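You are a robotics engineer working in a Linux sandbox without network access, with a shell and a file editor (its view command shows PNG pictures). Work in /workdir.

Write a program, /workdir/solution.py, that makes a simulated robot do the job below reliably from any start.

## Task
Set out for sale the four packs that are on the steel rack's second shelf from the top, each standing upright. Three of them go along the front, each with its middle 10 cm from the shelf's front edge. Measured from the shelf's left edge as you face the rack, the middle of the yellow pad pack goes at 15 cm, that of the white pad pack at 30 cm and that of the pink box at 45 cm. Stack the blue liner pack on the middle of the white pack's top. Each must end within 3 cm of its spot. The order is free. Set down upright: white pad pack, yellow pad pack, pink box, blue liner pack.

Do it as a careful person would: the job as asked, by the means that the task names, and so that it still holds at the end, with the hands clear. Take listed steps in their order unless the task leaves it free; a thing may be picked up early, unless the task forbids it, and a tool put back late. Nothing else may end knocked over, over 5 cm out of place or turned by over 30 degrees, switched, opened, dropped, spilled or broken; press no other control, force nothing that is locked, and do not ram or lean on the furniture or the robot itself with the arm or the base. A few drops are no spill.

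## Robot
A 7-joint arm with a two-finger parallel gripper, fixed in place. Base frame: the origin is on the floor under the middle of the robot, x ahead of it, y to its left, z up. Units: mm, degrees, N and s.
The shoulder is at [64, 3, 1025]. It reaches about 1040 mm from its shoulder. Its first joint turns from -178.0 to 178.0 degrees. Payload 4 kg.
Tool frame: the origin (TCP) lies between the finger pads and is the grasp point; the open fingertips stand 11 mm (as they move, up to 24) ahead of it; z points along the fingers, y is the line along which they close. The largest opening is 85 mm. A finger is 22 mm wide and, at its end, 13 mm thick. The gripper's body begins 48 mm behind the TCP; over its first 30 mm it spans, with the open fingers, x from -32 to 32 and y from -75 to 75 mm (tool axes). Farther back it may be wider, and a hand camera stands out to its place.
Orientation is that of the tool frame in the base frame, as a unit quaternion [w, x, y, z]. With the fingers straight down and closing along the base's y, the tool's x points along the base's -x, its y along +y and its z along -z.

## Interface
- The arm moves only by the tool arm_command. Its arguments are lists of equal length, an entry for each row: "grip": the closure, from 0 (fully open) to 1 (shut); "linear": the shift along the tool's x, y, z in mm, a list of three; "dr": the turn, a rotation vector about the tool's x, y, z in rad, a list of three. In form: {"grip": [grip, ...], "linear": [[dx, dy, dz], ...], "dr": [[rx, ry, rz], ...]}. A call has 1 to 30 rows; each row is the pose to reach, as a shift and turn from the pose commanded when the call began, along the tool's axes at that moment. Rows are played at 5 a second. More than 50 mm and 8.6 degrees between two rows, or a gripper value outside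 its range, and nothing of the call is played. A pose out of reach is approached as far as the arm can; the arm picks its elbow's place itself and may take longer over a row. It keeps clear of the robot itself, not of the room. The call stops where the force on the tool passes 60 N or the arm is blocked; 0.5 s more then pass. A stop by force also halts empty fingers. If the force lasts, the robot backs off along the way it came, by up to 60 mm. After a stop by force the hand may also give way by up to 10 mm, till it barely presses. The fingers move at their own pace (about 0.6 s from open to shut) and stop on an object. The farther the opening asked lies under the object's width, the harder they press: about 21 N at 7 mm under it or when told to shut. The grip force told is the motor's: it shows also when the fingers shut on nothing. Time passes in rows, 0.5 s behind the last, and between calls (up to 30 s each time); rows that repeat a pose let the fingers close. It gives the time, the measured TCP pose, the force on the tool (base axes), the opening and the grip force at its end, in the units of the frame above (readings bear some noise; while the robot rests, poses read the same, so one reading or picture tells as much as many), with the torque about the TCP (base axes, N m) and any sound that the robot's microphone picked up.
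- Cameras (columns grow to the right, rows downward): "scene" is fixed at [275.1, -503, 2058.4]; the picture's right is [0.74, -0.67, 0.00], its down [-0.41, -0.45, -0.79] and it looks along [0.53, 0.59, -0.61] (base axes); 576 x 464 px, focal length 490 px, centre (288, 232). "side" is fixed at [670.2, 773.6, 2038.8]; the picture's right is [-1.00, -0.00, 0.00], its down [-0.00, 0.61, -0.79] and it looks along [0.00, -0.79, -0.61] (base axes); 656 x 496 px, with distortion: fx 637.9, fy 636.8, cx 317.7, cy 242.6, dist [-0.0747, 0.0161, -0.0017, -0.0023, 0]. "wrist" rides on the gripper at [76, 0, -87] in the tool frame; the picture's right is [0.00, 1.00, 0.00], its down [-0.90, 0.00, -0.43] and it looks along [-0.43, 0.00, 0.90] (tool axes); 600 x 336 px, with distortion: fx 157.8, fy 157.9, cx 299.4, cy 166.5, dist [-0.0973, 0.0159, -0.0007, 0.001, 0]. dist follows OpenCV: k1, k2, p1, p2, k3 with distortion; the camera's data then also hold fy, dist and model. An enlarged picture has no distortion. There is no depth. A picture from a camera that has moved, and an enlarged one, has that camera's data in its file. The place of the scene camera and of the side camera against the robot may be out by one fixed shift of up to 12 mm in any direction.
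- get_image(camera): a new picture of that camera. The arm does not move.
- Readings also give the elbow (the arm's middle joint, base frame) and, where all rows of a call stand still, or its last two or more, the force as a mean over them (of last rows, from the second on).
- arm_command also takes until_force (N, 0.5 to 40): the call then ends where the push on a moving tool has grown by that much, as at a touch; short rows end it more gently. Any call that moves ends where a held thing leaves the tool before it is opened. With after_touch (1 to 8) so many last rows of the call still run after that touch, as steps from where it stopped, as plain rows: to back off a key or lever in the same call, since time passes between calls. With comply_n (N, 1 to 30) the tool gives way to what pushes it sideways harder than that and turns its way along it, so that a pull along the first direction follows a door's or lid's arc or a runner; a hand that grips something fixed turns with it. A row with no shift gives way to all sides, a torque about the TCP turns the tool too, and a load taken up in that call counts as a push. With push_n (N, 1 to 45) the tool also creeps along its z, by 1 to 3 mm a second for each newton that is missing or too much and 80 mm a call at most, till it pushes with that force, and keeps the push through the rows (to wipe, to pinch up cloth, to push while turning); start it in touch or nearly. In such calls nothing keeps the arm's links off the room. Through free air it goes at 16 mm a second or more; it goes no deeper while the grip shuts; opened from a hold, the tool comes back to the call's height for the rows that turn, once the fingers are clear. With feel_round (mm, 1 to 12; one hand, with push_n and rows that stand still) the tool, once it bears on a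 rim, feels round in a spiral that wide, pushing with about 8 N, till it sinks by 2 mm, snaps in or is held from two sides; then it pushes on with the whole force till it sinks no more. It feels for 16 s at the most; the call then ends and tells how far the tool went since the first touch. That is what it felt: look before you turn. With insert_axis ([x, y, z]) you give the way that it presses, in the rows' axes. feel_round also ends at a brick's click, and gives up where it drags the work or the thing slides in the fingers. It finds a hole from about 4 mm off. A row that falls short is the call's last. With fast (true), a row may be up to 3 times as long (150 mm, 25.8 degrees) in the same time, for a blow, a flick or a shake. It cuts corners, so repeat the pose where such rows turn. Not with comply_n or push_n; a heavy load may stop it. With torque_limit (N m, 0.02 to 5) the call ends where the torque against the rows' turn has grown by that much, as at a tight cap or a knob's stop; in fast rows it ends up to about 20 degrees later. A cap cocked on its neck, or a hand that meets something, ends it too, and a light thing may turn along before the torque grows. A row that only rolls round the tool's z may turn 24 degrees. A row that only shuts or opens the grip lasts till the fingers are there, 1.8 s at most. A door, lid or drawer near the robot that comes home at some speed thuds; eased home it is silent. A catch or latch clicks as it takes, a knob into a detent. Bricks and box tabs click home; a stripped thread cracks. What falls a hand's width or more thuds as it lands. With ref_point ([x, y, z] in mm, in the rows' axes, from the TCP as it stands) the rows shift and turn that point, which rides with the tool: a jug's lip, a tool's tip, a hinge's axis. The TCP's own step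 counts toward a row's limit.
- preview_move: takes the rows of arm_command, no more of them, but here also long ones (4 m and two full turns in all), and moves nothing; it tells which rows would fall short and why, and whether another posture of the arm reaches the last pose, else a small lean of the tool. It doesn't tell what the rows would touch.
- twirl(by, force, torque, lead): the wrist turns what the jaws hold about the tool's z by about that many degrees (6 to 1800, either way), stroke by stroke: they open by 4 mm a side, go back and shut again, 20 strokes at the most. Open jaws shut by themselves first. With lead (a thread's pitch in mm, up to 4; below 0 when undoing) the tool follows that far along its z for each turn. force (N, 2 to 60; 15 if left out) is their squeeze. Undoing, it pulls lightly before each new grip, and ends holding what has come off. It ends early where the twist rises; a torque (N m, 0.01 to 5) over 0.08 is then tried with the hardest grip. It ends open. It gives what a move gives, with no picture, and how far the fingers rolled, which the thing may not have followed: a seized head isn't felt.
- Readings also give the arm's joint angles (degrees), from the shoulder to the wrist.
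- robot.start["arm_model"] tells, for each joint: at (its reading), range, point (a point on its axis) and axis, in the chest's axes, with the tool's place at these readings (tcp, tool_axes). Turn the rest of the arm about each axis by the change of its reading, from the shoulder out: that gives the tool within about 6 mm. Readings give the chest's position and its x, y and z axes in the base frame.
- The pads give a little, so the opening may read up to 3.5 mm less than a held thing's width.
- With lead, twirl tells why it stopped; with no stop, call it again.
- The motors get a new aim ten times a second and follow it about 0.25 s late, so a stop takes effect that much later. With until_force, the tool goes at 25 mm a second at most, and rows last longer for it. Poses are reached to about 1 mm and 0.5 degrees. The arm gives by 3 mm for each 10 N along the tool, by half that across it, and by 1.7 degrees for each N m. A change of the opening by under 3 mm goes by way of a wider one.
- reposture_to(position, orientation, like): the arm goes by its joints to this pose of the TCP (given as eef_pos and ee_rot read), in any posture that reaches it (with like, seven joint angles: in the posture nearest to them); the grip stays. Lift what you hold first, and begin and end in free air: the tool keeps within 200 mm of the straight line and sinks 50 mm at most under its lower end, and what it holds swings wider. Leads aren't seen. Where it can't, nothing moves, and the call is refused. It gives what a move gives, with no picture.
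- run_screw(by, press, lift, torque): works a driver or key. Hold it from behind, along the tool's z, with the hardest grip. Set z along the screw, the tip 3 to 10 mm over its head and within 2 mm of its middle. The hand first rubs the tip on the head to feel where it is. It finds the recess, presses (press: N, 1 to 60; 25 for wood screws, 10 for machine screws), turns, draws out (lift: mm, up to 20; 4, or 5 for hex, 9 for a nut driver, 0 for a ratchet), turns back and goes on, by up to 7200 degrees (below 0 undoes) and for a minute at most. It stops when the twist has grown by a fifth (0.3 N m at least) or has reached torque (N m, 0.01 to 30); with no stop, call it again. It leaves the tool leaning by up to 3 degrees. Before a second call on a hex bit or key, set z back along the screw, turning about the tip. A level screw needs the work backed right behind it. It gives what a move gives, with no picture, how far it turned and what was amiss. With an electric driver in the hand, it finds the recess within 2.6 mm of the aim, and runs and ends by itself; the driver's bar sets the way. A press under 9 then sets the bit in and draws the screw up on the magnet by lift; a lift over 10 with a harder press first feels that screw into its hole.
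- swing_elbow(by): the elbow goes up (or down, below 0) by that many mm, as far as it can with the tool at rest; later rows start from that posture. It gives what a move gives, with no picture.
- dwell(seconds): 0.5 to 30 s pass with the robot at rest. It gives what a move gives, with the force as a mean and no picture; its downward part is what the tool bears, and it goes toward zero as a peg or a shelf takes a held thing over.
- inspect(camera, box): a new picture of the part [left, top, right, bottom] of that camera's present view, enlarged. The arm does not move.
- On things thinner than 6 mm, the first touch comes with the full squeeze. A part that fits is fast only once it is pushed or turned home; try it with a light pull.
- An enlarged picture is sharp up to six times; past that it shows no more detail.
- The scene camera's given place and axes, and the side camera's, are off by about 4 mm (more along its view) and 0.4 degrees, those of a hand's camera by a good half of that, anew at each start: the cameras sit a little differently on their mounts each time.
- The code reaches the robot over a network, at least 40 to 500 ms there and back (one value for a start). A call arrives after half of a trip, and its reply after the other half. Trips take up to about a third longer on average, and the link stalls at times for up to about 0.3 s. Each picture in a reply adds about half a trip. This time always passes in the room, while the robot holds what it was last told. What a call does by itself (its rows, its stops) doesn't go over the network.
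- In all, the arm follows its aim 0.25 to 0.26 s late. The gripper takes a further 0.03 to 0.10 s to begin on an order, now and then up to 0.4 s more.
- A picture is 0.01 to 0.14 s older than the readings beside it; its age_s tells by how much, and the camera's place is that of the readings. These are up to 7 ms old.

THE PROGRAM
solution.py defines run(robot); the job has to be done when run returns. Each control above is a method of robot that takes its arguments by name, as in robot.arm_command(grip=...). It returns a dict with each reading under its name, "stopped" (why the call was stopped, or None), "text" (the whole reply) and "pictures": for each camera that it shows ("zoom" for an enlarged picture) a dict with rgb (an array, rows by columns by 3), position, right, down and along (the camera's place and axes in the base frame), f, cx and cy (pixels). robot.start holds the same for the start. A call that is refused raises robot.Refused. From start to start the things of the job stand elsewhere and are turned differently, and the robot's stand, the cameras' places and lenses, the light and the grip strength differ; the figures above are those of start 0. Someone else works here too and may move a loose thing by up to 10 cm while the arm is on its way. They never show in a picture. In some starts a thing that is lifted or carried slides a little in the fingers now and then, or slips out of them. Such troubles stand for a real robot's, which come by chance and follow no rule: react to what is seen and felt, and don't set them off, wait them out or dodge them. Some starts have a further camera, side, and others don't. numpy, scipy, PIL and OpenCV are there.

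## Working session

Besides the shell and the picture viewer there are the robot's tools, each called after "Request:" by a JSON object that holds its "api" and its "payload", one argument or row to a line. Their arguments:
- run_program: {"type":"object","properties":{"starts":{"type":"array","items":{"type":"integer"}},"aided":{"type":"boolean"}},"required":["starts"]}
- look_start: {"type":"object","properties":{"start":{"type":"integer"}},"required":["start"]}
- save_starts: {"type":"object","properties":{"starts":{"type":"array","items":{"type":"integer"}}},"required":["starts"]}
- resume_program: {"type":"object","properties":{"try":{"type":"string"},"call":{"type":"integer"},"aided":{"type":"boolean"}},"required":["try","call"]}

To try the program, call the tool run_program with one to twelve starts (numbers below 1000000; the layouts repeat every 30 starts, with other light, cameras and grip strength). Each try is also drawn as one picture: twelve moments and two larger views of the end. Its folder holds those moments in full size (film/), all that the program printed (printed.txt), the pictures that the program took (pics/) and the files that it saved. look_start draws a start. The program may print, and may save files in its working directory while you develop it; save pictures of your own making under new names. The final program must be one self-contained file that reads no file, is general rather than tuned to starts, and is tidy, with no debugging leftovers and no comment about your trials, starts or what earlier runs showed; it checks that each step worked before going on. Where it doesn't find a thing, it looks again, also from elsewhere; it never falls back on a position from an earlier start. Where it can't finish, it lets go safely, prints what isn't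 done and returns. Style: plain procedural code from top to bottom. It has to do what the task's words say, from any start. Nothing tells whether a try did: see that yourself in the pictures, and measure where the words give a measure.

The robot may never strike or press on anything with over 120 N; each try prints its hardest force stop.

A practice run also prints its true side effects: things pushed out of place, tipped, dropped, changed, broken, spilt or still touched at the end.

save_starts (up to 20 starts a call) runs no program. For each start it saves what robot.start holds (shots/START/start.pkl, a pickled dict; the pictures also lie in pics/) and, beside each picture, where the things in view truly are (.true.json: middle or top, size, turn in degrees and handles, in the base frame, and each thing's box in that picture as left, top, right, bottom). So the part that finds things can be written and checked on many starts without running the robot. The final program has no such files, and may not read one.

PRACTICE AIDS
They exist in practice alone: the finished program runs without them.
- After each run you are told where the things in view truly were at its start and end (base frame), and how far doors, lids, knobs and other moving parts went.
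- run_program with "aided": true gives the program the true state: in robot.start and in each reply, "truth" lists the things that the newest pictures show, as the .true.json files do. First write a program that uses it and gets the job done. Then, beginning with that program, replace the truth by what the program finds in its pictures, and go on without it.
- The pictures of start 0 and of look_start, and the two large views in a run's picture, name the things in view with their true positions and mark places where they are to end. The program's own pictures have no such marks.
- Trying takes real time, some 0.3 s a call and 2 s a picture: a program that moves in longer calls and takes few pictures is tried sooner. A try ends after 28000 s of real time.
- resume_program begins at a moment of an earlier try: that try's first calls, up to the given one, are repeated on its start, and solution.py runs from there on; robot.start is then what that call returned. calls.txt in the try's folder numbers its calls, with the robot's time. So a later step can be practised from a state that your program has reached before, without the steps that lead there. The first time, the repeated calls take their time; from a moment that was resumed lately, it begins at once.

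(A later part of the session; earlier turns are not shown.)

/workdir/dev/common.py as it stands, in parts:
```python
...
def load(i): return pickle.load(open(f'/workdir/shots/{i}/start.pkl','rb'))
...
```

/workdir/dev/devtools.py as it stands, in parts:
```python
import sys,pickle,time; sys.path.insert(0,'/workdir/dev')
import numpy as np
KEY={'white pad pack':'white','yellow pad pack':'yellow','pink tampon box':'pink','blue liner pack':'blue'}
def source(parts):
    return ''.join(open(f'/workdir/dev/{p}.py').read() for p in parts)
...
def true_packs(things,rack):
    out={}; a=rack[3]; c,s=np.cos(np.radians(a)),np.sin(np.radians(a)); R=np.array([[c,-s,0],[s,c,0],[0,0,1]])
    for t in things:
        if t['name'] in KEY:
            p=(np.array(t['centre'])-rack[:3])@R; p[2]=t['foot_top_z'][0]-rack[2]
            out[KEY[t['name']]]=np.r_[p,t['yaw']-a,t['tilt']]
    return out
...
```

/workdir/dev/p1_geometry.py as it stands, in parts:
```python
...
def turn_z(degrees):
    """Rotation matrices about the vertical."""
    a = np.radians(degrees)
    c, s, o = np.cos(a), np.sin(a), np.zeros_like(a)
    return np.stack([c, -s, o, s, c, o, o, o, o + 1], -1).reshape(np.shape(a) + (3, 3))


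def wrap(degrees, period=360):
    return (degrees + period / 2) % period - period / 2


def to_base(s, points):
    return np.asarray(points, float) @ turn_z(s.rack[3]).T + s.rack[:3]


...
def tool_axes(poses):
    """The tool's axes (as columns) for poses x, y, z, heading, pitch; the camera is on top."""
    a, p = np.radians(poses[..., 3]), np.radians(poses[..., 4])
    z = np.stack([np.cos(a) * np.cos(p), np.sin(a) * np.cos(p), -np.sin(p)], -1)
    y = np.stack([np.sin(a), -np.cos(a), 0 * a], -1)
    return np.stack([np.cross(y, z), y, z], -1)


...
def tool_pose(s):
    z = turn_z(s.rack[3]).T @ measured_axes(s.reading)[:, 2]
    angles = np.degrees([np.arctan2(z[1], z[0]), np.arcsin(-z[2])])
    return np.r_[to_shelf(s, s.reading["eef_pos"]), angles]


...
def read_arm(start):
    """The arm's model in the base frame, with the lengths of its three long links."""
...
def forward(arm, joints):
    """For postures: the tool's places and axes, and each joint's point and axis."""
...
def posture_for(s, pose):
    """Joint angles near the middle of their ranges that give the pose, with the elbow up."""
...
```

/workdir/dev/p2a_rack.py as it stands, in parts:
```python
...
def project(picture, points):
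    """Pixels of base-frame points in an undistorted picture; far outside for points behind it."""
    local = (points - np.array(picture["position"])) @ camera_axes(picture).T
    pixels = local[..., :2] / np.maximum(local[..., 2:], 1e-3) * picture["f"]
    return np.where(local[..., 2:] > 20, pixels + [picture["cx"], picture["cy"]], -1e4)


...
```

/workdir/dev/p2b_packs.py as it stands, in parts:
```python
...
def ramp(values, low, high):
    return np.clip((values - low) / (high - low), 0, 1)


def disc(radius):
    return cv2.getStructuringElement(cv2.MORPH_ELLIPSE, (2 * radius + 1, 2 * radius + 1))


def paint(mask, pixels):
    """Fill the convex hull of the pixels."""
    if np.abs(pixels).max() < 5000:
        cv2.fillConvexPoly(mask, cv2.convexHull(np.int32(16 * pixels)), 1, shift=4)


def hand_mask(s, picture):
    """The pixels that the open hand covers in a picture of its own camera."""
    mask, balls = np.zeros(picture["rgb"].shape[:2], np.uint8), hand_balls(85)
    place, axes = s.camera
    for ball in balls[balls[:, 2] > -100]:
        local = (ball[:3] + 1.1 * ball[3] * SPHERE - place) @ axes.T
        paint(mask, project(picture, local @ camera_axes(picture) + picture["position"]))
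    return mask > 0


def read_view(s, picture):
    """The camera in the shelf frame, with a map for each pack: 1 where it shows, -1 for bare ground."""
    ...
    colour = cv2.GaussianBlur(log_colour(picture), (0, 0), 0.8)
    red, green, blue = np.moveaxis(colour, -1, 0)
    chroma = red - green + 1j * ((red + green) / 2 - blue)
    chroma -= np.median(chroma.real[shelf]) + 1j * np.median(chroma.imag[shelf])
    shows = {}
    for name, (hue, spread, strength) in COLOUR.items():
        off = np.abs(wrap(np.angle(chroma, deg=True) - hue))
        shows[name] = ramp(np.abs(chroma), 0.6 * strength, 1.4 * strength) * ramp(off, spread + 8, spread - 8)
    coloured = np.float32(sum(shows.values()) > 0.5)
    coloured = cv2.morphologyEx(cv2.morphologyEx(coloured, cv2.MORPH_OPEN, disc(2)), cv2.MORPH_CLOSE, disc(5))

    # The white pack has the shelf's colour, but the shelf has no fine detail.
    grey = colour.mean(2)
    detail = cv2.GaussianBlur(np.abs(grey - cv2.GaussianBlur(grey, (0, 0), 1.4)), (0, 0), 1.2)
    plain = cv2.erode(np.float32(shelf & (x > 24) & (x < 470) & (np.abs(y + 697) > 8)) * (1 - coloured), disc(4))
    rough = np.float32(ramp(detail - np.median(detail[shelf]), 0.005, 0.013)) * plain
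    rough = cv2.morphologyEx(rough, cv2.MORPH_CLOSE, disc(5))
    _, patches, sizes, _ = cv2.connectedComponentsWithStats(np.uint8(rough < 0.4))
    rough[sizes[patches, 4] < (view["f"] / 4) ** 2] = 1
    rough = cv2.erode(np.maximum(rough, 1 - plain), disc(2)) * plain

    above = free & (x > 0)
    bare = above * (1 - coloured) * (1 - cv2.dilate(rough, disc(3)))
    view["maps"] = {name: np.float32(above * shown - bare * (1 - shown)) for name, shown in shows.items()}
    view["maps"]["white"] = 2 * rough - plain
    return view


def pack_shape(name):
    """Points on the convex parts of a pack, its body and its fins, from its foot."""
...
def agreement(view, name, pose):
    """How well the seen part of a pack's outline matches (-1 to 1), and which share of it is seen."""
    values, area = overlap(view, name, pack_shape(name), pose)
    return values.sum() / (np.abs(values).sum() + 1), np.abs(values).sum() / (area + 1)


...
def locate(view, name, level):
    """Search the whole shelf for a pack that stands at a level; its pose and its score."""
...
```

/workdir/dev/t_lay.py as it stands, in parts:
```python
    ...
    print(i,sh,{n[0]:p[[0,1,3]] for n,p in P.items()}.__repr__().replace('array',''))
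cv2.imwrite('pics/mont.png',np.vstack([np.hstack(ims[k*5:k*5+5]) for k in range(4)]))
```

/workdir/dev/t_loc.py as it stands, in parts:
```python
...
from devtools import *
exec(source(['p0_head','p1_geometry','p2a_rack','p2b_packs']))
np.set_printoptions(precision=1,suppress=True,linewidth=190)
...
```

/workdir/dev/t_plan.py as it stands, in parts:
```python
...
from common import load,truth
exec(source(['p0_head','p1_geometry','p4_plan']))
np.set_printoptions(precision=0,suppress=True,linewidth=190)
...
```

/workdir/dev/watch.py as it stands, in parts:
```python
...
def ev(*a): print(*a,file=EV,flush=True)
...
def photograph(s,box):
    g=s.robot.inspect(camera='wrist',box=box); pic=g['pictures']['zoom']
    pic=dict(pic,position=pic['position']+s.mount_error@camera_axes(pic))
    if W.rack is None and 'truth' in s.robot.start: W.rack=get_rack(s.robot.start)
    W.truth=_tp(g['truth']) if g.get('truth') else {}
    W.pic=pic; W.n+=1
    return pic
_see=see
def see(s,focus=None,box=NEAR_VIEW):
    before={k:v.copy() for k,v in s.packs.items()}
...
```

```bash
cd /workdir; cut -c1-220 runs/008_start10/events.txt | head -14; echo; cut -c1-250 runs/008_start3/events.txt | (head -12; echo ...; tail -8)
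```

```text
 see#5 t=17 None at [ -95. -247.  176.   -0.   22.] doubt ['blue', 'pink', 'white', 'yellow'] w[-1.  2.  2.] y[-1.  1. -5.] p[-4.  4.  0.] b[-11.   5.  -4.]
 see#6 t=21 white at [ -98. -191.  176.   -0.   22.] doubt ['blue', 'pink', 'yellow'] w[0. 0. 1.] y[-1.  1. -5.]k p[-4.  4.  0.]k b[-11.   5.  -4.]k
 see#7 t=24 yellow at [ -90. -429.  172.   -0.   22.] doubt ['blue', 'pink'] w[0. 0. 1.]k y[-2.  0. -0.] p[-4.  4.  0.]k b[-11.   5.  -4.]k
 see#8 t=28 pink at [ -41. -526.  173.  -40.   22.] doubt ['blue'] w[0. 0. 1.]k y[-2.  0. -0.]k p[-2.  1.  0.] b[-11.   5.  -4.]k
 see#9 t=31 blue at [  53. -513.  173.  -10.   22.] doubt [] w[0. 0. 1.]k y[-2.  0. -0.]k p[-2.  1.  0.]k b[-3.  0.  2.]
 see#10 t=40 white at [  -3. -192.   95.    1.   30.] doubt ['white'] w[0. 0. 1.]k y[-2.  0. -0.]k p[-2.  1.  0.]k b[-3.  0.  2.]k
 see#11 t=43 white at [ -98. -192.  176.   -0.   22.] doubt [] w[0. 0. 0.] y[-2.  0. -0.]k p[-2.  1.  0.]k b[-3.  0.  2.]k
 see#12 t=49 white at [   1. -192.   95.    0.   30.] doubt ['white'] w[0. 0. 0.]k y[-2.  0. -0.]k p[-2.  1.  0.]k b[-3.  0.  2.]k
 see#13 t=52 white at [ -96. -191.  172.    0.   22.] doubt [] w[-0. -0.  1.] y[-2.  0. -0.]k p[-2.  1.  0.]k b[-3.  0.  2.]k
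 see#14 t=58 white at [  -2. -193.   94.    1.   30.] doubt ['white'] w[-0. -0.  1.]k y[-2.  0. -0.]k p[-2.  1.  0.]k b[-3.  0.  2.]k
 see#15 t=61 white at [ -99. -190.  176.    0.   22.] doubt [] w[-1.  1.  2.] y[-2.  0. -0.]k p[-2.  1.  0.]k b[-3.  0.  2.]k
 see#16 t=68 white at [  -2. -193.   94.    2.   30.] doubt ['white'] w[-1.  1.  2.]k y[-2.  0. -0.]k p[-2.  1.  0.]k b[-3.  0.  2.]k
 see#17 t=70 white at [ -98. -190.  174.   -0.   22.] doubt [] w[0. 1. 1.] y[-2.  0. -0.]k p[-2.  1.  0.]k b[-3.  0.  2.]k
 see#18 t=77 white at [  -1. -190.   93.    1.   30.] doubt ['white'] w[0. 1. 1.]k y[-2.  0. -0.]k p[-2.  1.  0.]k b[-3.  0.  2.]k

 see#5 t=18 None at [-105. -242.  176.   -0.   22.] doubt ['blue', 'pink', 'white', 'yellow'] w[-0.  3.  4.] y[ 1.  2. -4.] p[-1.  1.  1.] b[-4.  3. -4.]
 see#6 t=22 white at [ -33. -123.  174.    0.   22.] doubt ['blue', 'pink', 'yellow'] w[1. 2. 0.] y[ 1.  2. -4.]k p[-1.  1.  1.]k b[-4.  3. -4.]k
 see#7 t=26 yellow at [ -75. -436.  176.    0.   22.] doubt ['blue'] w[1. 2. 0.]k y[ 0.  2. -2.] p[-2.  2.  1.] b[-4.  3. -4.]k
 see#8 t=29 blue at [  77. -486.  175.  -10.   15.] doubt [] w[1. 2. 0.]k y[ 0.  2. -2.]k p[-2.  2.  1.]k b[-2.  3.  2.]
 see#9 t=38 white at [  60. -126.   78.   -0.   15.] doubt ['white'] w[1. 2. 0.]k y[ 0.  2. -2.]k p[-2.  2.  1.]k b[-2.  3.  2.]k
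 see#10 t=40 white at [ -34. -127.  176.    0.   22.] doubt [] w[1. 3. 0.] y[ 0.  2. -2.]k p[-2.  2.  1.]k b[-2.  3.  2.]k
 see#11 t=46 white at [  58. -126.   78.    0.   15.] doubt ['white'] w[161.  12.  -4.] y[ 0.  2. -2.]k p[-2.  2.  1.]k b[-2.  3.  2.]k
 see#12 t=49 white at [ 126. -115.  178.    0.    8.] doubt ['white'] w[161.  12.  -4.]k y[ 0.  2. -2.]k p[-2.  2.  1.]k b[-2.  3.  2.]k
 see#13 t=51 white at [ 137. -174.  178.   20.    8.] doubt ['white'] w[161.  12.  -4.]k y[ 0.  2. -2.]k p[-2.  2.  1.]k b[-2.  3.  2.]k
 see#14 t=53 white at [ 128. -116.  176.   -0.    8.] doubt ['white'] w[161.  12.  -4.]k y[ 0.  2. -2.]k p[-2.  2.  1.]k b[-2.  3.  2.]k
 see#15 t=57 None at [ -92. -228.  175.    0.   22.] doubt ['white'] w[161.  12.  -4.]k y[ 0.  2. -2.]k p[-2.  2.  1.]k b[-2.  3.  2.]k
 see#16 t=60 white at [ 125. -112.  177.    0.    8.] doubt ['white'] w[161.  12.  -4.]k y[ 0.  2. -2.]k p[-2.  2.  1.]k b[-2.  3.  2.]k
...
 see#77 t=282 white at [  61. -127.   76.   -0.   15.] doubt ['white'] w[ 2.  2. -0.]k y[ 0.  0. -3.]k p[-2.  2.  1.]k b[-2.  3.  2.]k
 see#78 t=285 white at [ -31. -126.  173.    0.   22.] doubt [] w[ 1.  2. -1.] y[ 0.  0. -3.]k p[-2.  2.  1.]k b[-2.  3.  2.]k
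 see#79 t=294 white at [  59. -123.   76.   -1.   15.] doubt ['white'] w[160.   8.  -5.] y[ 0.  0. -3.]k p[-2.  2.  1.]k b[-2.  3.  2.]k
 see#80 t=297 white at [ 128. -120.  177.    0.    8.] doubt ['white'] w[-2.  1. -0.] y[ 0.  0. -3.]k p[-2.  2.  1.]k b[-2.  3.  2.]k
 see#81 t=300 white at [ -12. -209.  175.   30.   22.] doubt [] w[1. 2. 5.] y[ 0.  0. -3.]k p[-2.  2.  1.]k b[-2.  3.  2.]k
 see#82 t=307 white at [  59. -136.   77.    5.   15.] doubt [] w[2. 3. 1.] y[ 0.  0. -3.]k p[-2.  2.  1.]k b[-2.  3.  2.]k
CARRY white [ 168. -126.    0.    1.] -> [ 290. -300.    0.    0.] cost 80 pick [ 131. -127.   57.    1.   15.]
   move {'until_force': 6} at [ 133. -124.   57.    1.   15.] w 85.1 0.1 F [1.0, -0.1, -0.2] q [-124.  -21. -119.   59.  -16.   34.   -4.] elb [-14.  81. -19.] None 
```

View /workdir/runs/008_start3/film.png

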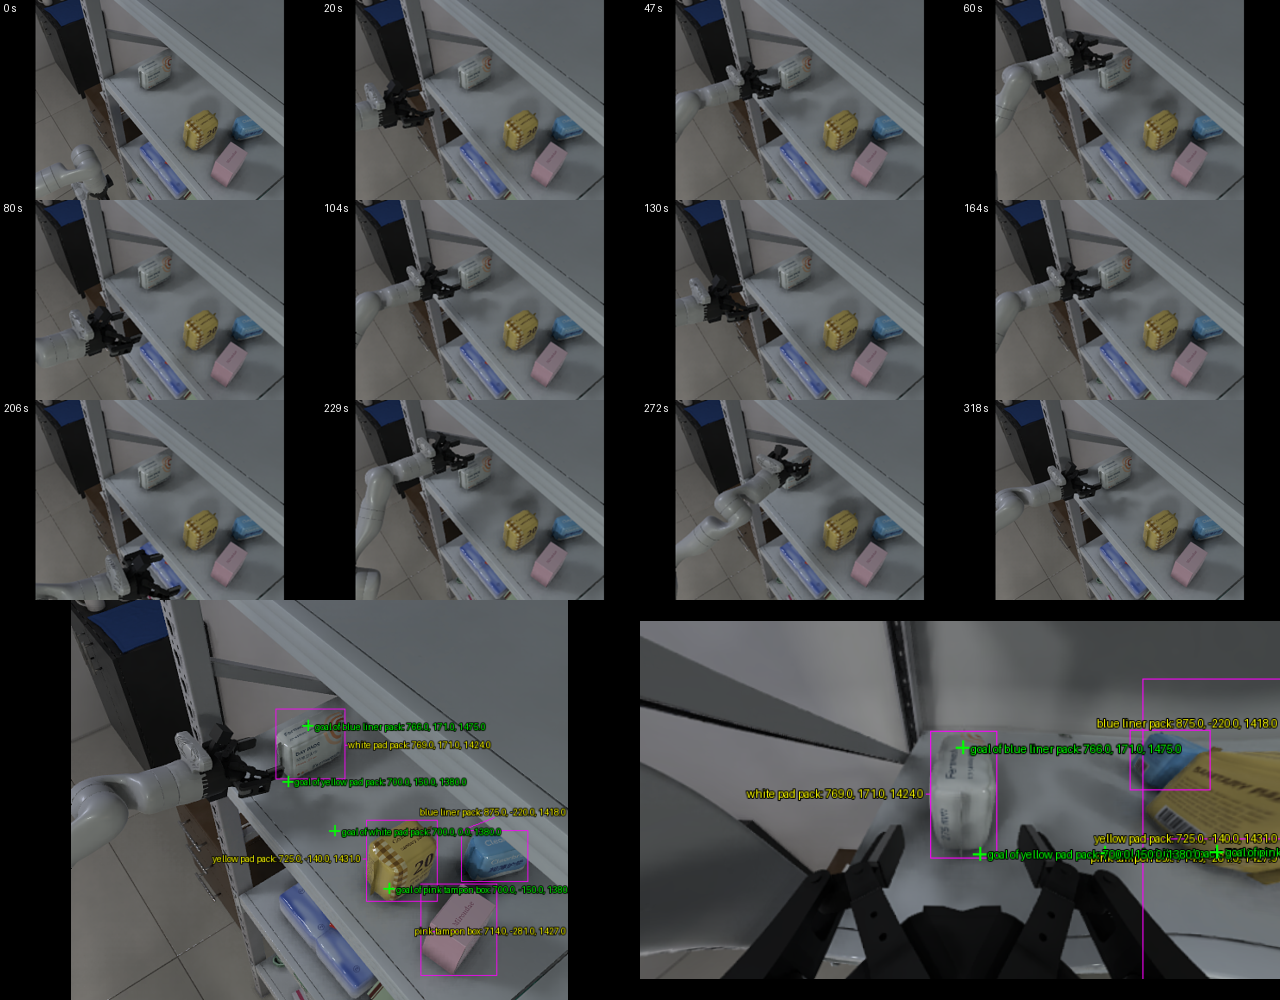

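```bash
cd /workdir; tail -5 runs/008_start3/calls.txt | cut -c1-300; cat > dev/t_see.py <<'E'
import sys; sys.path.insert(0,'/workdir/dev')
from devtools import *
exec(source(['p0_head','p1_geometry','p2a_rack','p2b_packs']))
np.set_printoptions(precision=1,suppress=True,linewidth=190)
rows=[]
for a in sys.argv[1:]:
    r,n,name=a.split(':'); D=pickle.load(open(f'runs/{r}/see{int(n):03d}.pkl','rb'))
    s=SimpleNamespace(rack=D['rack'],camera=D['camera']); v=read_view(s,D['pic'])
    pose=max((locate(v,name,l) for l in LEVELS[name]),key=lambda f:f[1])[0]
    t=D['truth'].get(name,np.zeros(5))
    print(a,pose,t,np.round(agreement(v,name,pose),2),np.round(agreement(v,name,t[:4]),2))
    im=np.ascontiguousarray(D['pic']['rgb'][...,::-1]); m=np.repeat((127+127*v['maps'][name]).astype(np.uint8)[...,None],3,2)
    for p,c in ((t,(0,255,0)),(pose,(0,0,255))):
        h=cv2.convexHull(np.int32(project(v,pack_shape(name)[0]@turn_z(p[3]).T+p[:3]).round())); cv2.polylines(m,[h],True,c,1)
    rows.append(cv2.resize(np.vstack([im,m]),(600,672)))
while len(rows)%3: rows.append(0*rows[0])
cv2.imwrite('pics/mont.png',np.vstack([np.hstack(rows[k:k+3]) for k in range(0,len(rows),3)]))
E
python3 dev/t_see.py 008_start10:10:white 008_start3:9:white 008_start3:12:white
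```

```text
165 313.6 s arm_command
166 314.8 s arm_command
167 316.0 s arm_command
168 318.3 s arm_command
169 318.4 s inspect
008_start10:10:white [ 104.  -190.5    0.     0.7] [ 101. -191.    0.    0.    0.] [-0.   0.9] [-0.1  0.9]
008_start3:9:white [ 318.2 -109.6    0.     5.7] [ 166. -129.    0.    0.    0.] [0.4 0.5] [-0.1  0.9]
008_start3:12:white [ 108.7 -133.4    0.    30.2] [ 166. -129.    0.    0.    0.] [0.6 0.1] [-0.1  0.3]
```

View /workdir/pics/mont.png

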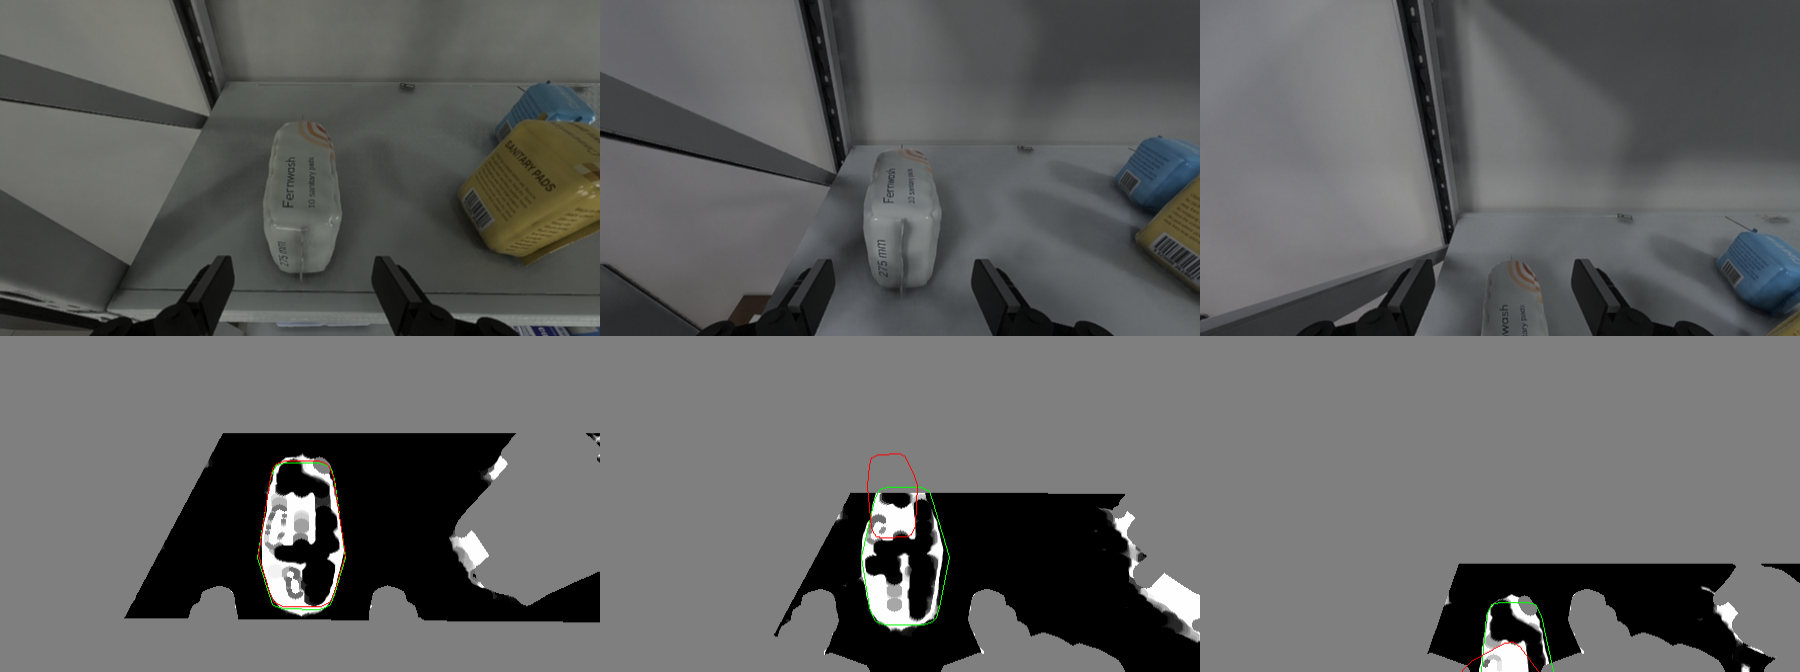

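```bash
cd /workdir; python3 - <<'E'
p='/workdir/dev/p2b_packs.py'
t=open(p).read()
t=t.replace('''def hand_mask(''','''def hulls(image, least):
    """The convex hulls of an image's bright patches that have at least a given area."""
    mask = np.zeros(image.shape, np.float32)
    for outline in cv2.findContours(np.uint8(image > 0.5), cv2.RETR_EXTERNAL, cv2.CHAIN_APPROX_SIMPLE)[0]:
        if cv2.contourArea(outline) > least:
            paint(mask, outline)
    return mask


def hand_mask(''')
a=t.index("    coloured = np.float32(sum(shows"); b=t.index("    return view\n")
t=t[:a]+'''    above, least = np.float32(free & (x > 0)), (view["f"] / 12) ** 2
    bodies = [hulls(cv2.morphologyEx(np.float32(shown) * above, cv2.MORPH_OPEN, disc(2)), least) for shown in shows.values()]
    coloured = np.max(bodies, 0)

    # The white pack has the shelf's colour, but the shelf has no fine detail.
    grey = colour.mean(2)
    detail = cv2.GaussianBlur(np.abs(grey - cv2.GaussianBlur(grey, (0, 0), 1.4)), (0, 0), 1.2)
    plain = cv2.erode(np.float32(shelf & (x > 24) & (x < 470) & (np.abs(y + 697) > 8)) * (1 - coloured), disc(4))
    rough = np.float32(ramp(detail - np.median(detail[shelf]), 0.005, 0.013)) * plain
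    rough = cv2.morphologyEx(rough, cv2.MORPH_CLOSE, disc(5))
    inside = hulls(cv2.morphologyEx(rough, cv2.MORPH_OPEN, disc(1)), least)
    rough = cv2.erode(np.maximum.reduce([rough, 0.6 * inside, 1 - plain]), disc(2)) * plain

    bare = above * (1 - coloured) * (1 - cv2.dilate(rough, disc(3)))
    view["maps"] = {name: np.float32(above * shown - bare * (1 - shown)) for name, shown in shows.items()}
    view["maps"]["white"] = 2 * rough - plain
'''+t[b:]
open(p,'w').write(t)
E
cat > dev/t_all.py <<'E'
# vision statistics over logged views: python t_all.py name runglob...
import sys,glob; sys.path.insert(0,'/workdir/dev')
from devtools import *
exec(source(['p0_head','p1_geometry','p2a_rack','p2b_packs']))
np.set_printoptions(precision=1,suppress=True,linewidth=190)
names=sys.argv[1].split(','); E={}
files=[f for g in sys.argv[2:] for f in sorted(glob.glob(f'runs/{g}/see*.pkl'))]
for f in files:
    D=pickle.load(open(f,'rb')); name=D['focus']
    if name not in names or name not in D['truth']: continue
    t=D['truth'][name]
    if t[4]>8: continue
    s=SimpleNamespace(rack=D['rack'],camera=D['camera']); v=read_view(s,D['pic'])
    pose=max((locate(v,name,l) for l in LEVELS[name]),key=lambda f:f[1])[0]
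    d=pose-t[:4]; d[3]=wrap(d[3],180); d[:3]=d[:3]@turn_z(t[3]); m,sh=agreement(v,name,pose)
    if agreement(v,name,t[:4])[1]<0.5: continue
    E.setdefault((name,'high' if D['tool'][2]-t[2]>130 else 'low'),[]).append(np.r_[d[[0,1,3]],100*m,100*sh])
    if abs(d[0])>7 or abs(d[1])>4.5 or abs(d[2])>20 or abs(d[3])>7 or m<.6: print(f[5:-4].replace('/see',':')+':'+name,d,round(m,2),round(sh,2))
for k,v in E.items():
    v=np.array(v); print(k,len(v),'mean',v.mean(0),'sd',v.std(0),'max',np.abs(v[:,:3]).max(0),'min',v[:,3:].min(0))
E
python3 dev/t_all.py white,yellow,pink,blue '008*'; python3 dev/t_see.py 008_start10:10:white 008_start3:9:white 008_start3:8:blue
```

```text
('white', 'high') 39 mean [ 0.1  1.3  0.7 95.5 82.4] sd [0.7 0.8 0.9 0.9 6.7] max [1.9 2.8 5.1] min [93.9 75.7]
('yellow', 'high') 2 mean [ -1.3   1.   -1.4  96.3 100. ] sd [0.8 0.7 0.9 0.7 0.3] max [2.1 1.7 2.4] min [95.7 99.6]
('pink', 'high') 1 mean [ 1.8  0.8 -0.6 99.5 99.6] sd [0. 0. 0. 0. 0.] max [1.8 0.8 0.6] min [99.5 99.6]
('blue', 'high') 2 mean [-3.   1.1  1.5 95.5 99.9] sd [0.2 1.5 0.4 0.8 0.7] max [3.1 2.6 1.8] min [94.6 99.2]
('white', 'low') 23 mean [ 2.1  1.7  0.5 90.2 51. ] sd [0.7 1.2 0.4 1.1 1.7] max [3.7 3.6 1.1] min [88.2 49.2]
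008_start10:10:white [ 104.  -190.7    0.     0.8] [ 101. -191.    0.    0.    0.] [0.9 0.5] [0.9 0.5]
008_start3:9:white [ 167.3 -126.4    0.     0.6] [ 166. -129.    0.    0.    0.] [0.9 0.5] [0.8 0.5]
008_start3:8:blue [ 273.3 -516.6    0.   -18.2] [ 275. -520.    0.  -20.    0.] [0.9 1. ] [0.9 1. ]
```

View /workdir/pics/mont.png

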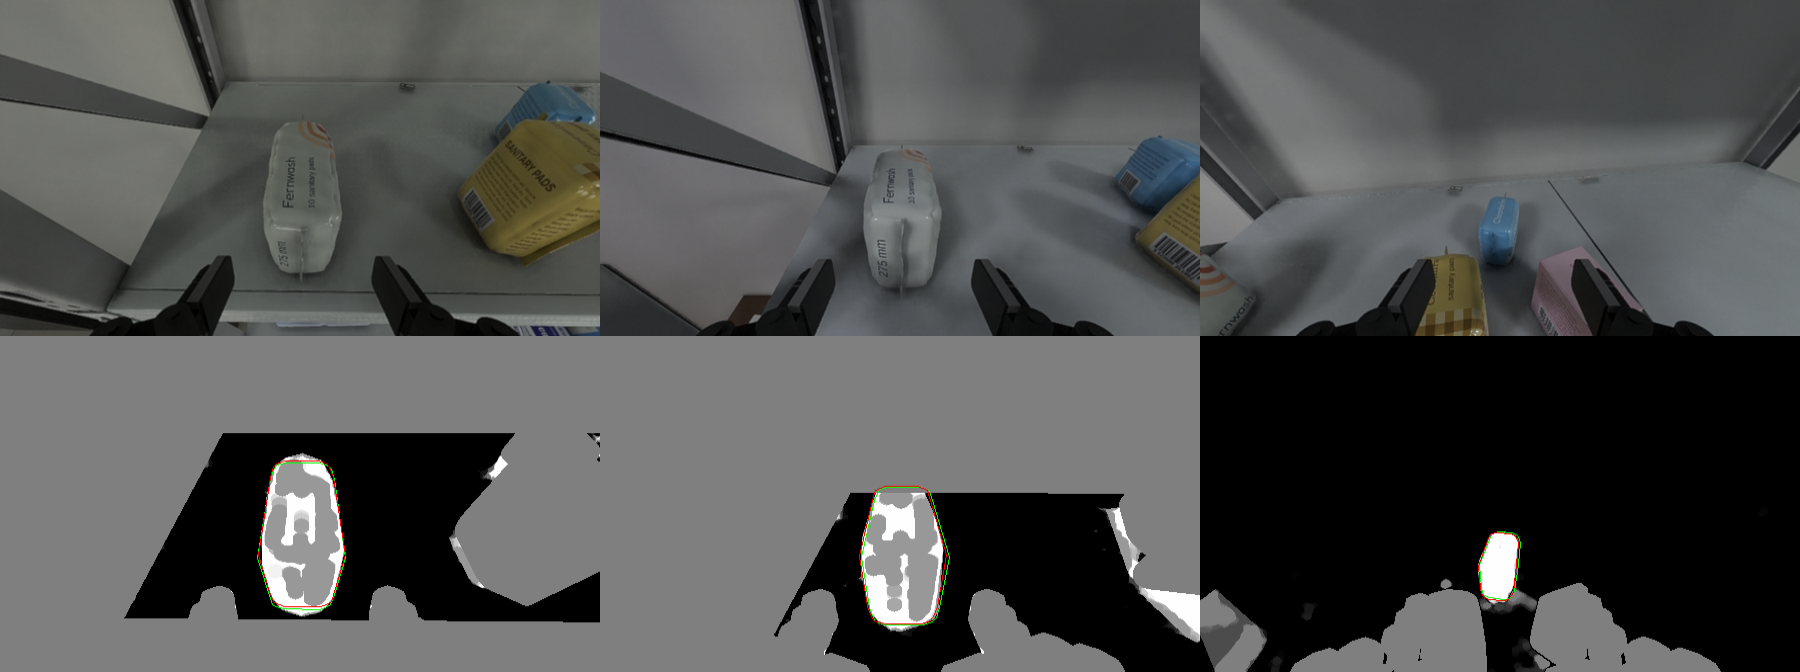

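```bash
cd /workdir; python3 - <<'E'
p='/workdir/dev/p2b_packs.py'
t=open(p).read()
t=t.replace("0.6 * inside","0.75 * inside").replace("np.abs(values).sum() / (area + 1)","np.count_nonzero(np.abs(values) > 0.2) / (area + 1)")
open(p,'w').write(t)
p='/workdir/dev/devtools.py'
t=open(p).read()
t=t.replace("""p[2]=t['foot_top_z'][0]-rack[2]
            out[KEY[t['name']]]=np.r_[p,t['yaw']-a,t['tilt']]""","""p[2]=t['foot_top_z'][0]-rack[2] if 'foot_top_z' in t else p[2]-dict(white=47,yellow=54,pink=50,blue=41)[KEY[t['name']]]
            out[KEY[t['name']]]=np.r_[p,t.get('yaw',a)-a,t.get('tilt',-1)]""")
open(p,'w').write(t)
p='/workdir/dev/watch.py'
t=open(p).read()
t=t.replace("    W.pic=pic; W.n+=1\n","    W.pic=pic; W.n+=1\n    for t in g.get('truth') or []:\n        if 'pack' in t['name'] and 'tilt' not in t and W.n%5==0: ev('   raw',t)\n")
t+='''_open=open_to
def open_to(s,width):
    _open(s,width); g=s.reading; ev('   grip',width,'->',g['grip_width'],g['grasp_force'],'F',g['contact_force'],g['stopped'],g.get('sound') or '')
'''
open(p,'w').write(t)
E
```

```text
(no output)
```

Request:
{"api": "run_program", "payload": {
  "starts": [10],
  "aided": true
}}

```text
start 10: the program crashed; ended at 529 s after 220 calls; force stops 0; side effects: none; picture: runs/009_start10/film.png
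truly, at the start (base frame, mm): white pad pack middle [507.0, 9.0, 1424.0], turned 0.0 degrees; third shelf's left panel top [658.0, -155.0, 1377.0], turned -90.0 degrees; yellow pad pack middle [509.0, -230.0, 1431.0], turned 0.0 degrees; pink tampon box middle [523.0, -438.0, 1427.0], turned 127.0 degrees; blue liner pack middle [660.0, -345.0, 1418.0], turned -18.0 degrees; black night pad pack middle [645.0, -71.0, 933.0], turned -74.0 degrees; upper tea carton flap middle [521.0, -333.0, 929.0], turned to 41.9 degrees (shut 0.0, open 140.0); black night pad pack middle [664.0, -162.0, 938.0], turned -81.0 degrees; bagged cloth pack middle [662.0, -58.0, 912.0], turned -61.0 degrees; black night pad pack middle [695.0, -205.0, 941.0], turned -95.0 degrees; blue tissue multipack middle [654.0, -62.0, 861.0], turned -88.0 degrees; lower tea carton flap middle [521.0, -333.0, 821.0], turned to 86.0 degrees (shut 0.0, open 86.0)
truly, at the end (base frame, mm): white pad pack middle [525.0, -8.0, 1424.0]; third shelf's left panel top [658.0, -155.0, 1377.0], turned -90.0 degrees; yellow pad pack middle [554.0, -263.0, 1430.0]; pink tampon box middle [523.0, -438.0, 1427.0], turned 127.0 degrees; blue liner pack middle [660.0, -345.0, 1418.0], turned -18.0 degrees
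truly, parts that move: upper tea carton flap turns from 0 (shut) to 140 (open) degrees: 41.9 at the start, 41.9 to 41.9 on the way, 41.9 at the end; lower tea carton flap turns from 0 (shut) to 86 (open) degrees: 86 at the start, 86 to 86 on the way, 86 at the end
carry w [ 290. -300.    0.]; the white pack did not arrive: the grasp missed
carry w [ 290. -300.    0.]; the white pack did not arrive: the grasp missed
carry w [ 290. -300.    0.]; the white pack did not arrive: the grasp missed
carry y [ 290. -340.    0.]; the yellow pack did not arrive: the grasp missed
carry w [ 100. -300.    0.]; the white pack did not arrive: the grasp missed
carry w [ 100. -300.    0.]; the white pack did not arrive: the grasp missed
carry w [ 100. -300.    0.]; the white pack did not arrive: the grasp missed
carry w [ 100. -300.    0.]; the white pack did not arrive: the grasp missed
carry w [ 100. -300.    0.]; the white pack did not arrive: the grasp missed
carry w [ 100. -300.    0.]; the white pack did not arrive: the grasp missed
carry w [ 100. -300.    0.]; the white pack did not arrive: the grasp missed
carry w [ 100. -300.    0.]; the white pack did not arrive: the grasp missed
carry w [ 100. -300.    0.]; the white pack did not arrive: the grasp missed
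carry w [ 100. -300.    0.]; the white pack did not arrive: the grasp missed
carry w [ 100. -300.    0.]; the white pack did not arrive: the grasp missed
carry w [ 100. -300.    0.]; the white pack did not arrive: the grasp missed
carry w [ 100. -300.    0.]; the white pack did not arrive: the grasp missed
carry w [ 100. -300.    0.]; the white pack did not arrive: the grasp missed
carry w [ 100. -300.    0.]; the white pack did not arrive: the grasp missed
carry w [ 100. -300.    0.]; the white pack did not arrive: the grasp missed
carry w [ 100. -300.    0.]; the white pack did not arrive: the grasp missed
carry w [ 100. -300.    0.]; the white pack did not arrive: the grasp missed
carry w [ 100. -300.    0.]; the white pack did not arrive: the grasp missed
carry w [ 100. -300.    0.]; the white pack did not arrive: the grasp missed
carry w [ 100. -300.    0.]; the white pack did not arrive: the grasp missed
Traceback (most recent call last):
  File "<string>", line 972, in run
  File "<string>", line 599, in travel
<run_path>.Trouble: the hand was stopped on its way: stopped in row 4: the arm was blocked (arm near the robot's body); the commanded pose is now the measured one
```

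```bash
cd /workdir; cut -c1-260 runs/009_start10/events.txt | head -50
```

```text
 see#5 t=19 None at [ -95. -246.  176.   -0.   22.] doubt ['blue', 'pink', 'white'] w[-4.  3. -0.] y[-3.  2. -4.] p[-3.  4.  2.] b[-8.  5. -2.]
 see#6 t=25 white at [-102. -190.  174.   -0.   22.] doubt ['blue', 'pink'] w[1. 2. 1.] y[-3.  2. -4.]k p[-3.  4.  2.]k b[-8.  5. -2.]k
 see#7 t=29 pink at [ -40. -526.  172.  -40.   22.] doubt ['blue'] w[1. 2. 1.]k y[-3.  2. -4.]k p[-2.  1. -1.] b[-8.  5. -2.]k
 see#8 t=33 blue at [  54. -513.  172.  -10.   23.] doubt [] w[1. 2. 1.]k y[-3.  2. -4.]k p[-2.  1. -1.]k b[-4.  1.  1.]
 see#9 t=46 white at [   0. -193.   93.    1.   30.] doubt [] w[2. 1. 0.] [yellow now [ 153. -463.    0.    0.    0.]] y[-47.  35.  -4.]k p[-2.  1. -1.]k b[-4.  1.  1.]k
CARRY white [ 103. -190.    0.    0.] -> [ 290. -300.    0.    0.] cost 74 pick [  65. -190.   57.    0.   30.]
   move {'until_force': 6} at [  65. -192.   56.    0.   30.] w 85.1 0.0 F [-0.2, 0.3, -0.5] q [-88. -28. -27.  76. -61.  86.  39.] elb [115. 240. -32.] None 
   grip 56 -> 57.2 3.3 F [-0.4, 0.9, 0.4] None 
   grip 85 -> 85.3 0.0 F [0.9, 0.2, 0.7] None 
   raw {'name': 'white pad pack', 'centre': [505.0, 8.0, 1424.0], 'corners': [[575.0, -11.0, 1464.0], [575.0, 29.0, 1464.0], [435.0, 31.0, 1450.0], [435.0, -16.0, 1399.0]], 'top_z': 1470.0}
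 see#10 t=57 white at [   0. -192.   93.    0.   31.] doubt [] w[4. 1. 1.] y[-47.  35.  -4.]k p[-2.  1. -1.]k b[-4.  1.  1.]k
 see#11 t=66 white at [   0. -192.   92.    0.   30.] doubt [] w[5. 2. 1.] y[-47.  35.  -4.]k p[-2.  1. -1.]k b[-4.  1.  1.]k
CARRY white [ 104. -190.    0.    1.] -> [ 290. -300.    0.    0.] cost 74 pick [  66. -191.   57.    1.   30.]
   move {'until_force': 6} at [  66. -193.   55.    1.   30.] w 85.3 0.0 F [-0.6, -0.3, -0.8] q [-88. -28. -27.  76. -61.  86.  40.] elb [115. 240. -32.] None 
   grip 56 -> 56.7 3.1 F [-1.4, 0.0, 0.1] None 
   grip 85 -> 85.0 0.0 F [-0.4, 1.0, -0.3] None 
 see#12 t=77 white at [   1. -195.   92.    1.   30.] doubt [] w[5. 1. 1.] y[-47.  35.  -4.]k p[-2.  1. -1.]k b[-4.  1.  1.]k
 see#13 t=86 white at [   2. -195.   93.    1.   30.] doubt [] w[4. 1. 1.] y[-47.  35.  -4.]k p[-2.  1. -1.]k b[-4.  1.  1.]k
CARRY white [ 103. -191.    0.    1.] -> [ 290. -300.    0.    0.] cost 74 pick [  65. -192.   57.    1.   30.]
   move {'until_force': 6} at [  65. -193.   55.    0.   30.] w 85.0 0.1 F [0.4, 0.5, -1.1] q [-89. -28. -27.  76. -61.  86.  40.] elb [117. 242. -31.] None 
   grip 56 -> 56.6 3.0 F [-0.5, 0.6, 0.7] None 
   grip 85 -> 84.5 0.0 F [0.6, 1.3, 0.6] None 
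 see#14 t=96 white at [   1. -194.   92.    0.   30.] doubt [] w[5. 2. 1.] y[-47.  35.  -4.]k p[-2.  1. -1.]k b[-4.  1.  1.]k
   raw {'name': 'white pad pack', 'centre': [506.0, 7.0, 1424.0], 'corners': [[576.0, -12.0, 1464.0], [576.0, 29.0, 1464.0], [436.0, 30.0, 1450.0], [436.0, -17.0, 1399.0]], 'top_z': 1470.0}
 see#15 t=108 yellow at [  12. -424.   92.   -4.   22.] doubt [] w[5. 2. 1.]k y[-2.  1. -3.] p[-3.  2.  0.] b[-4.  1.  1.]k
 see#16 t=111 yellow at [  58. -461.   92.   -3.   22.] doubt [] w[5. 2. 1.]k y[-2.  1. -0.] p[-4.  3. -0.] b[-4.  1.  1.]k
CARRY yellow [ 151. -462.    0.   -0.] -> [ 290. -340.    0.    0.] cost 81 pick [ 127. -462.   65.   -0.   22.]
   move {'until_force': 6} at [ 127. -463.   63.   -1.   22.] w 84.5 0.0 F [-0.7, -0.2, -0.2] q [-70.   4. -17.  65. -52.  68.  54.] elb [69. 92. 21.] None 
   grip 63 -> 63.9 4.1 F [-0.4, 0.3, 0.4] None 
   grip 85 -> 84.8 0.0 F [-0.1, -0.4, -0.5] None 
 see#17 t=122 yellow at [  55. -464.   91.   -1.   23.] doubt [] w[5. 2. 1.]k y[-1.  1. -0.] p[-3.  2.  0.] b[-4.  1. -1.]
 see#18 t=132 white at [  -2. -193.   83.    1.   22.] doubt [] w[5. 1. 1.] y[-1.  1. -0.]k p[-3.  2.  0.]k b[-4.  1. -1.]k
CARRY white [ 105. -192.    0.    1.] -> [ 100. -300.    0.    0.] cost 69 pick [  67. -192.   57.    1.   22.]
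   move {'until_force': 6} at [  67. -194.   55.    1.   22.] w 84.8 0.1 F [-0.9, -0.7, 0.7] q [-93. -34. -22.  87. -73.  84.  49.] elb [168. 280. -41.] None 
   grip 56 -> 57.2 3.5 F [-1.0, 0.7, 1.1] None 
   grip 85 -> 84.7 0.1 F [0.8, 0.2, 0.3] None 
 see#19 t=143 white at [  -2. -195.   82.    0.   23.] doubt [] w[6. 1. 0.] y[ -4.   7. -17.] p[-3.  2.  0.]k b[-4.  1. -1.]k
   raw {'name': 'white pad pack', 'centre': [507.0, 6.0, 1424.0], 'corners': [[577.0, -13.0, 1464.0], [577.0, 27.0, 1464.0], [437.0, 29.0, 1450.0], [437.0, -18.0, 1399.0]], 'top_z': 1470.0}
   raw {'name': 'yellow pad pack', 'centre': [554.0, -263.0, 1430.0], 'corners': [[599.0, -293.0, 1448.0], [598.0, -233.0, 1424.0], [507.0, -235.0, 1389.0], [505.0, -294.0, 1472.0]], 'top_z': 1483.0}
 see#20 t=150 white at [   1. -194.   84.    0.   23.] doubt [] w[6. 1. 1.] y[ -4.   7. -17.]k p[-3.  2.  0.]k b[-4.  1. -1.]k
CARRY white [ 107. -193.    0.    1.] -> [ 100. -300.    0.    0.] cost 69 pick [  69. -193.   57.    1.   22.]
   move {'until_force': 6} at [  69. -195.   55.    1.   22.] w 84.7 0.0 F [0.5, -0.5, 0.5] q [-94. -34. -23.  86. -74.  84.  49.] elb [167. 280. -42.] None 
   grip 56 -> 57.0 3.0 F [0.7, 0.0, 0.3] None 
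   grip 85 -> 84.9 0.1 F [-0.2, -0.2, 0.0] None 
 see#21 t=161 white at [   1. -197.   80.    0.   22.] doubt [] w[6. 1. 1.] y[ -4.   7. -17.]k p[-3.  2.  0.]k b[-4.  1. -1.]k
 see#22 t=169 white at [   2. -196.   83.    1.   23.] doubt [] w[4. 0. 1.] y[ -4.   7. -17.]k p[-3.  2.  0.]k b[-4.  1. -1.]k
CARRY white [ 106. -194.    0.    1.] -> [ 100. -300.    0.    0.] cost 70 pick [  68. -194.   57.    1.   22.]
   move {'until_force': 6} at [  68. -195.   55.    0.   22.] w 84.9 0.0 F [-0.2, -0.4, -1.0] q [-94. -34. -23.  86. -73.  85.  49.] elb [167. 277. -38.] None 
   grip 56 -> 56.9 3.1 F [-1.2, 0.0, 0.5] None 
   grip 85 -> 85.0 0.0 F [-0.4, -0.1, -0.3] None 
```

```bash
cd /workdir; cat > dev/t_null.py <<'E'
import sys; sys.path.insert(0,'/workdir/dev')
from devtools import *
from common import load
exec(source(['p0_head','p1_geometry']))
np.set_printoptions(precision=0,suppress=True,linewidth=190)
def follow(s,q,a,b,w=np.ones(7)):
    q=q.copy()
    for p in np.linspace(a,b,60):
        for _ in range(2):
            t,R,P,A=[x[0] for x in forward(s.arm,q)]
            e=np.r_[to_base(s,p[:3])-t,300*Rotation.from_matrix(turn_z(s.rack[3])@tool_axes(p)@R.T).as_rotvec()]
            J=np.vstack([np.cross(A,t-P).T,300*A.T]); q+=np.degrees(w*(np.linalg.pinv(J*w)@e))
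    return q
for i in (10,5,2,0,16):
    D=pickle.load(open(f'runs/007_start{i}/log.pkl','rb')); s=SimpleNamespace(rack=D['rack'],arm=read_arm(load(i)))
    Q=[];P=[]
    for L in D['log'][::2]:
        s.reading=L['reading']; Q.append(np.array(s.reading['joint angles'])); P.append(tool_pose(s))
    print(i,Q[0],P[0])
    for k in range(3): print('  ',P[k+1],'real',Q[k+1],'pinv',follow(s,Q[k],P[k],P[k+1]),'canon',posture_for(s,P[k+1]))
print(s.arm.limits.T)
E
python3 dev/t_null.py; grep -c . runs/009_start10/events.txt; grep "move" runs/009_start10/events.txt | tail -3 | cut -c1-300
```

```text
10 [ 24. -26.  45.  49.  -9.  87.  24.] [ -90. -400.  175.    0.   22.]
   [-102. -191.  177.   -0.   22.] real [ -4. -29.  -1.  58.  -3.  83.   1.] pinv [ -7. -29.  -1.  58.  -6.  83.   3.] canon [  9. -28.  -4.  58.  11.  83.  -8.]
   [ -32. -449.  174.  -50.   22.] real [ -3. -12.   6.  55.  40.  78. -27.] pinv [-34. -12. -10.  55.  24.  74. -19.] canon [  6. -13.  10.  55.  44.  80. -29.]
   [  80. -487.  174.  -20.   22.] real [ 12.   2.  70.  45. -38.  74.  26.] pinv [  8.   2.  67.  45. -38.  74.  26.] canon [-31.   2.  23.  44. -34.  73.  25.]
5 [ 10. -28.  10.  58.   3.  82.   3.] [ -90. -399.  175.    0.   22.]
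   [ -12. -318.  175.   40.   22.] real [ 55. -22.  46.  50. -19.  86.  27.] pinv [ 56. -22.  45.  50. -18.  86.  27.] canon [  4.  -9.  40.  50. -61. 100.  44.]
   [ -90. -580.  175.   -0.   22.] real [ 33. -27.  49.  45.  -3.  88.  24.] pinv [ 33. -27.  49.  45.  -3.  88.  24.] canon [ 32. -26.  51.  45.  -6.  89.  25.]
   [  44. -535.  176.   -0.   22.] real [ 43. -17.  57.  48.  -6.  76.  20.] pinv [ 43. -17.  57.  48.  -6.  76.  20.] canon [-16.  -4.  40.  48. -49.  85.  37.]
2 [ 73. -21.  70.  42. -11.  84.  27.] [ -79. -341.  174.  -20.   22.]
   [ -67. -187.  176.   -0.   22.] real [ 61. -24.  46.  49. -17.  89.  28.] pinv [ 61. -24.  46.  49. -17.  89.  27.] canon [ -5.  -6.  41.  49. -72. 109.  47.]
   [ -68. -496.  175.  -30.   15.] real [ 98. -27.  91.  36.  -1.  70.  28.] pinv [ 98. -26.  92.  36.  -1.  70.  28.] canon [101. -32.  72.  36.  23.  71.  20.]
   [  93. -456.  176.  -40.   15.] real [124. -16. 110.  44.  15.  54.   3.] pinv [124. -16. 111.  44.  14.  54.   4.] canon [-12.  10.   1.  42. -22.  55.  17.]
0 [ 3. -8.  2. 52.  0. 68. -0.] [ -90. -400.  175.    0.   22.]
   [ -57. -148.  176.   10.   22.] real [ 29.  11. -26.  33.  45.  78. -27.] pinv [ 30.  11. -26.  33.  45.  78. -27.] canon [ 37.  10. -12.  33.  38.  77. -25.]
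   [ -89. -581.  174.    0.   22.] real [-23.   3.  29.  42. -49.  82.  33.] pinv [-20.   3.  33.  42. -49.  82.  34.] canon [-31.   3.  20.  42. -47.  81.  33.]
   [  78. -518.  175.    0.   15.] real [ -8.  13.  22.  39. -35.  59.  23.] pinv [ -7.  13.  23.  39. -36.  59.  23.] canon [-19.  13.   2.  38. -25.  57.  19.]
16 [ 36. -18.  56.  48. -11.  80.  24.] [ -90. -400.  175.   -0.   22.]
   [ -50. -171.  176.   10.   22.] real [ 19. -15.  12.  56.  -2.  71.   4.] pinv [ 20. -15.  12.  56.  -1.  71.   4.] canon [  7. -14.   7.  56.  -9.  71.   9.]
   [ -80. -524.  175.  -20.   22.] real [ 43. -11.  83.  44. -14.  74.  22.] pinv [ 43. -11.  83.  44. -14.  74.  22.] canon [-42.   2.  30.  43. -48.  81.  34.]
   [  70. -472.  175.  -10.   15.] real [ 84. -15. 101.  46.  -4.  57.  18.] pinv [ 84. -15. 102.  46.  -4.  57.  19.] canon [-37.   8.  12.  45. -43.  63.  33.]
[[-171. -122. -171.    6. -171. -113. -171.]
 [ 171.  122.  171.  141.  171.  113.  171.]]
174
   move {'until_force': 6} at [  85. -211.   55.    4.   22.] w 85.4 0.1 F [-0.4, -0.1, -0.3] q [-91. -28. -27.  85. -72.  81.  53.] elb [141. 250. -20.] None 
   move {'until_force': 6} at [  86. -211.   54.    4.   22.] w 85.1 0.1 F [-0.5, 0.1, -0.1] q [-91. -28. -27.  85. -72.  80.  52.] elb [143. 250. -20.] None 
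   move {} at [ -42. -245.  114.    2.   22.] w 84.7 0.1 F [1.0, -0.7, 0.8] q [-83. -25.  -1.  75. -70. 100.  50.] elb [183. 232.  17.] stopped in row 4: the arm was blocked (arm near the robot's body); the commanded pose is now the measured one 
```

```bash
cd /workdir; cat > dev/t_q.py <<'E'
import sys; sys.path.insert(0,'/workdir/dev')
from devtools import *
from common import load
exec(source(['p0_head','p1_geometry']))
np.set_printoptions(precision=0,suppress=True,linewidth=190)
arm=read_arm(load(10))
for q in ([-88,-28,-27,76,-61,86,39],[-83,-25,-1,75,-70,100,50],[-4,-29,-1,58,-3,83,1],[24,-26,45,49,-9,87,24]):
    t,R,P,A=forward(arm,np.array(q,float)); print(q,'elbow',P[0,3],'wrist',P[0,5],'tcp',t[0])
E
python3 dev/t_q.py; ls runs/009_start10/film
```

```text
[-88, -28, -27, 76, -61, 86, 39] elbow [  47.  200. 1395.] wrist [ 198.    3. 1589.] tcp [ 465.   10. 1431.]
[-83, -25, -1, 75, -70, 100, 50] elbow [  33.  176. 1406.] wrist [  74.  -61. 1608.] tcp [ 360.  -47. 1492.]
[-4, -29, -1, 58, -3, 83, 1] elbow [-144.    9. 1393.] wrist [   9.    9. 1668.] tcp [ 296.    9. 1552.]
[24, -26, 45, 49, -9, 87, 24] elbow [-102.  -80. 1405.] wrist [  23. -203. 1666.] tcp [ 310. -202. 1549.]
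00_0s.png
01_25s.png
02_52s.png
03_86s.png
04_109s.png
05_150s.png
06_179s.png
07_228s.png
08_284s.png
09_359s.png
10_423s.png
11_529s.png
```

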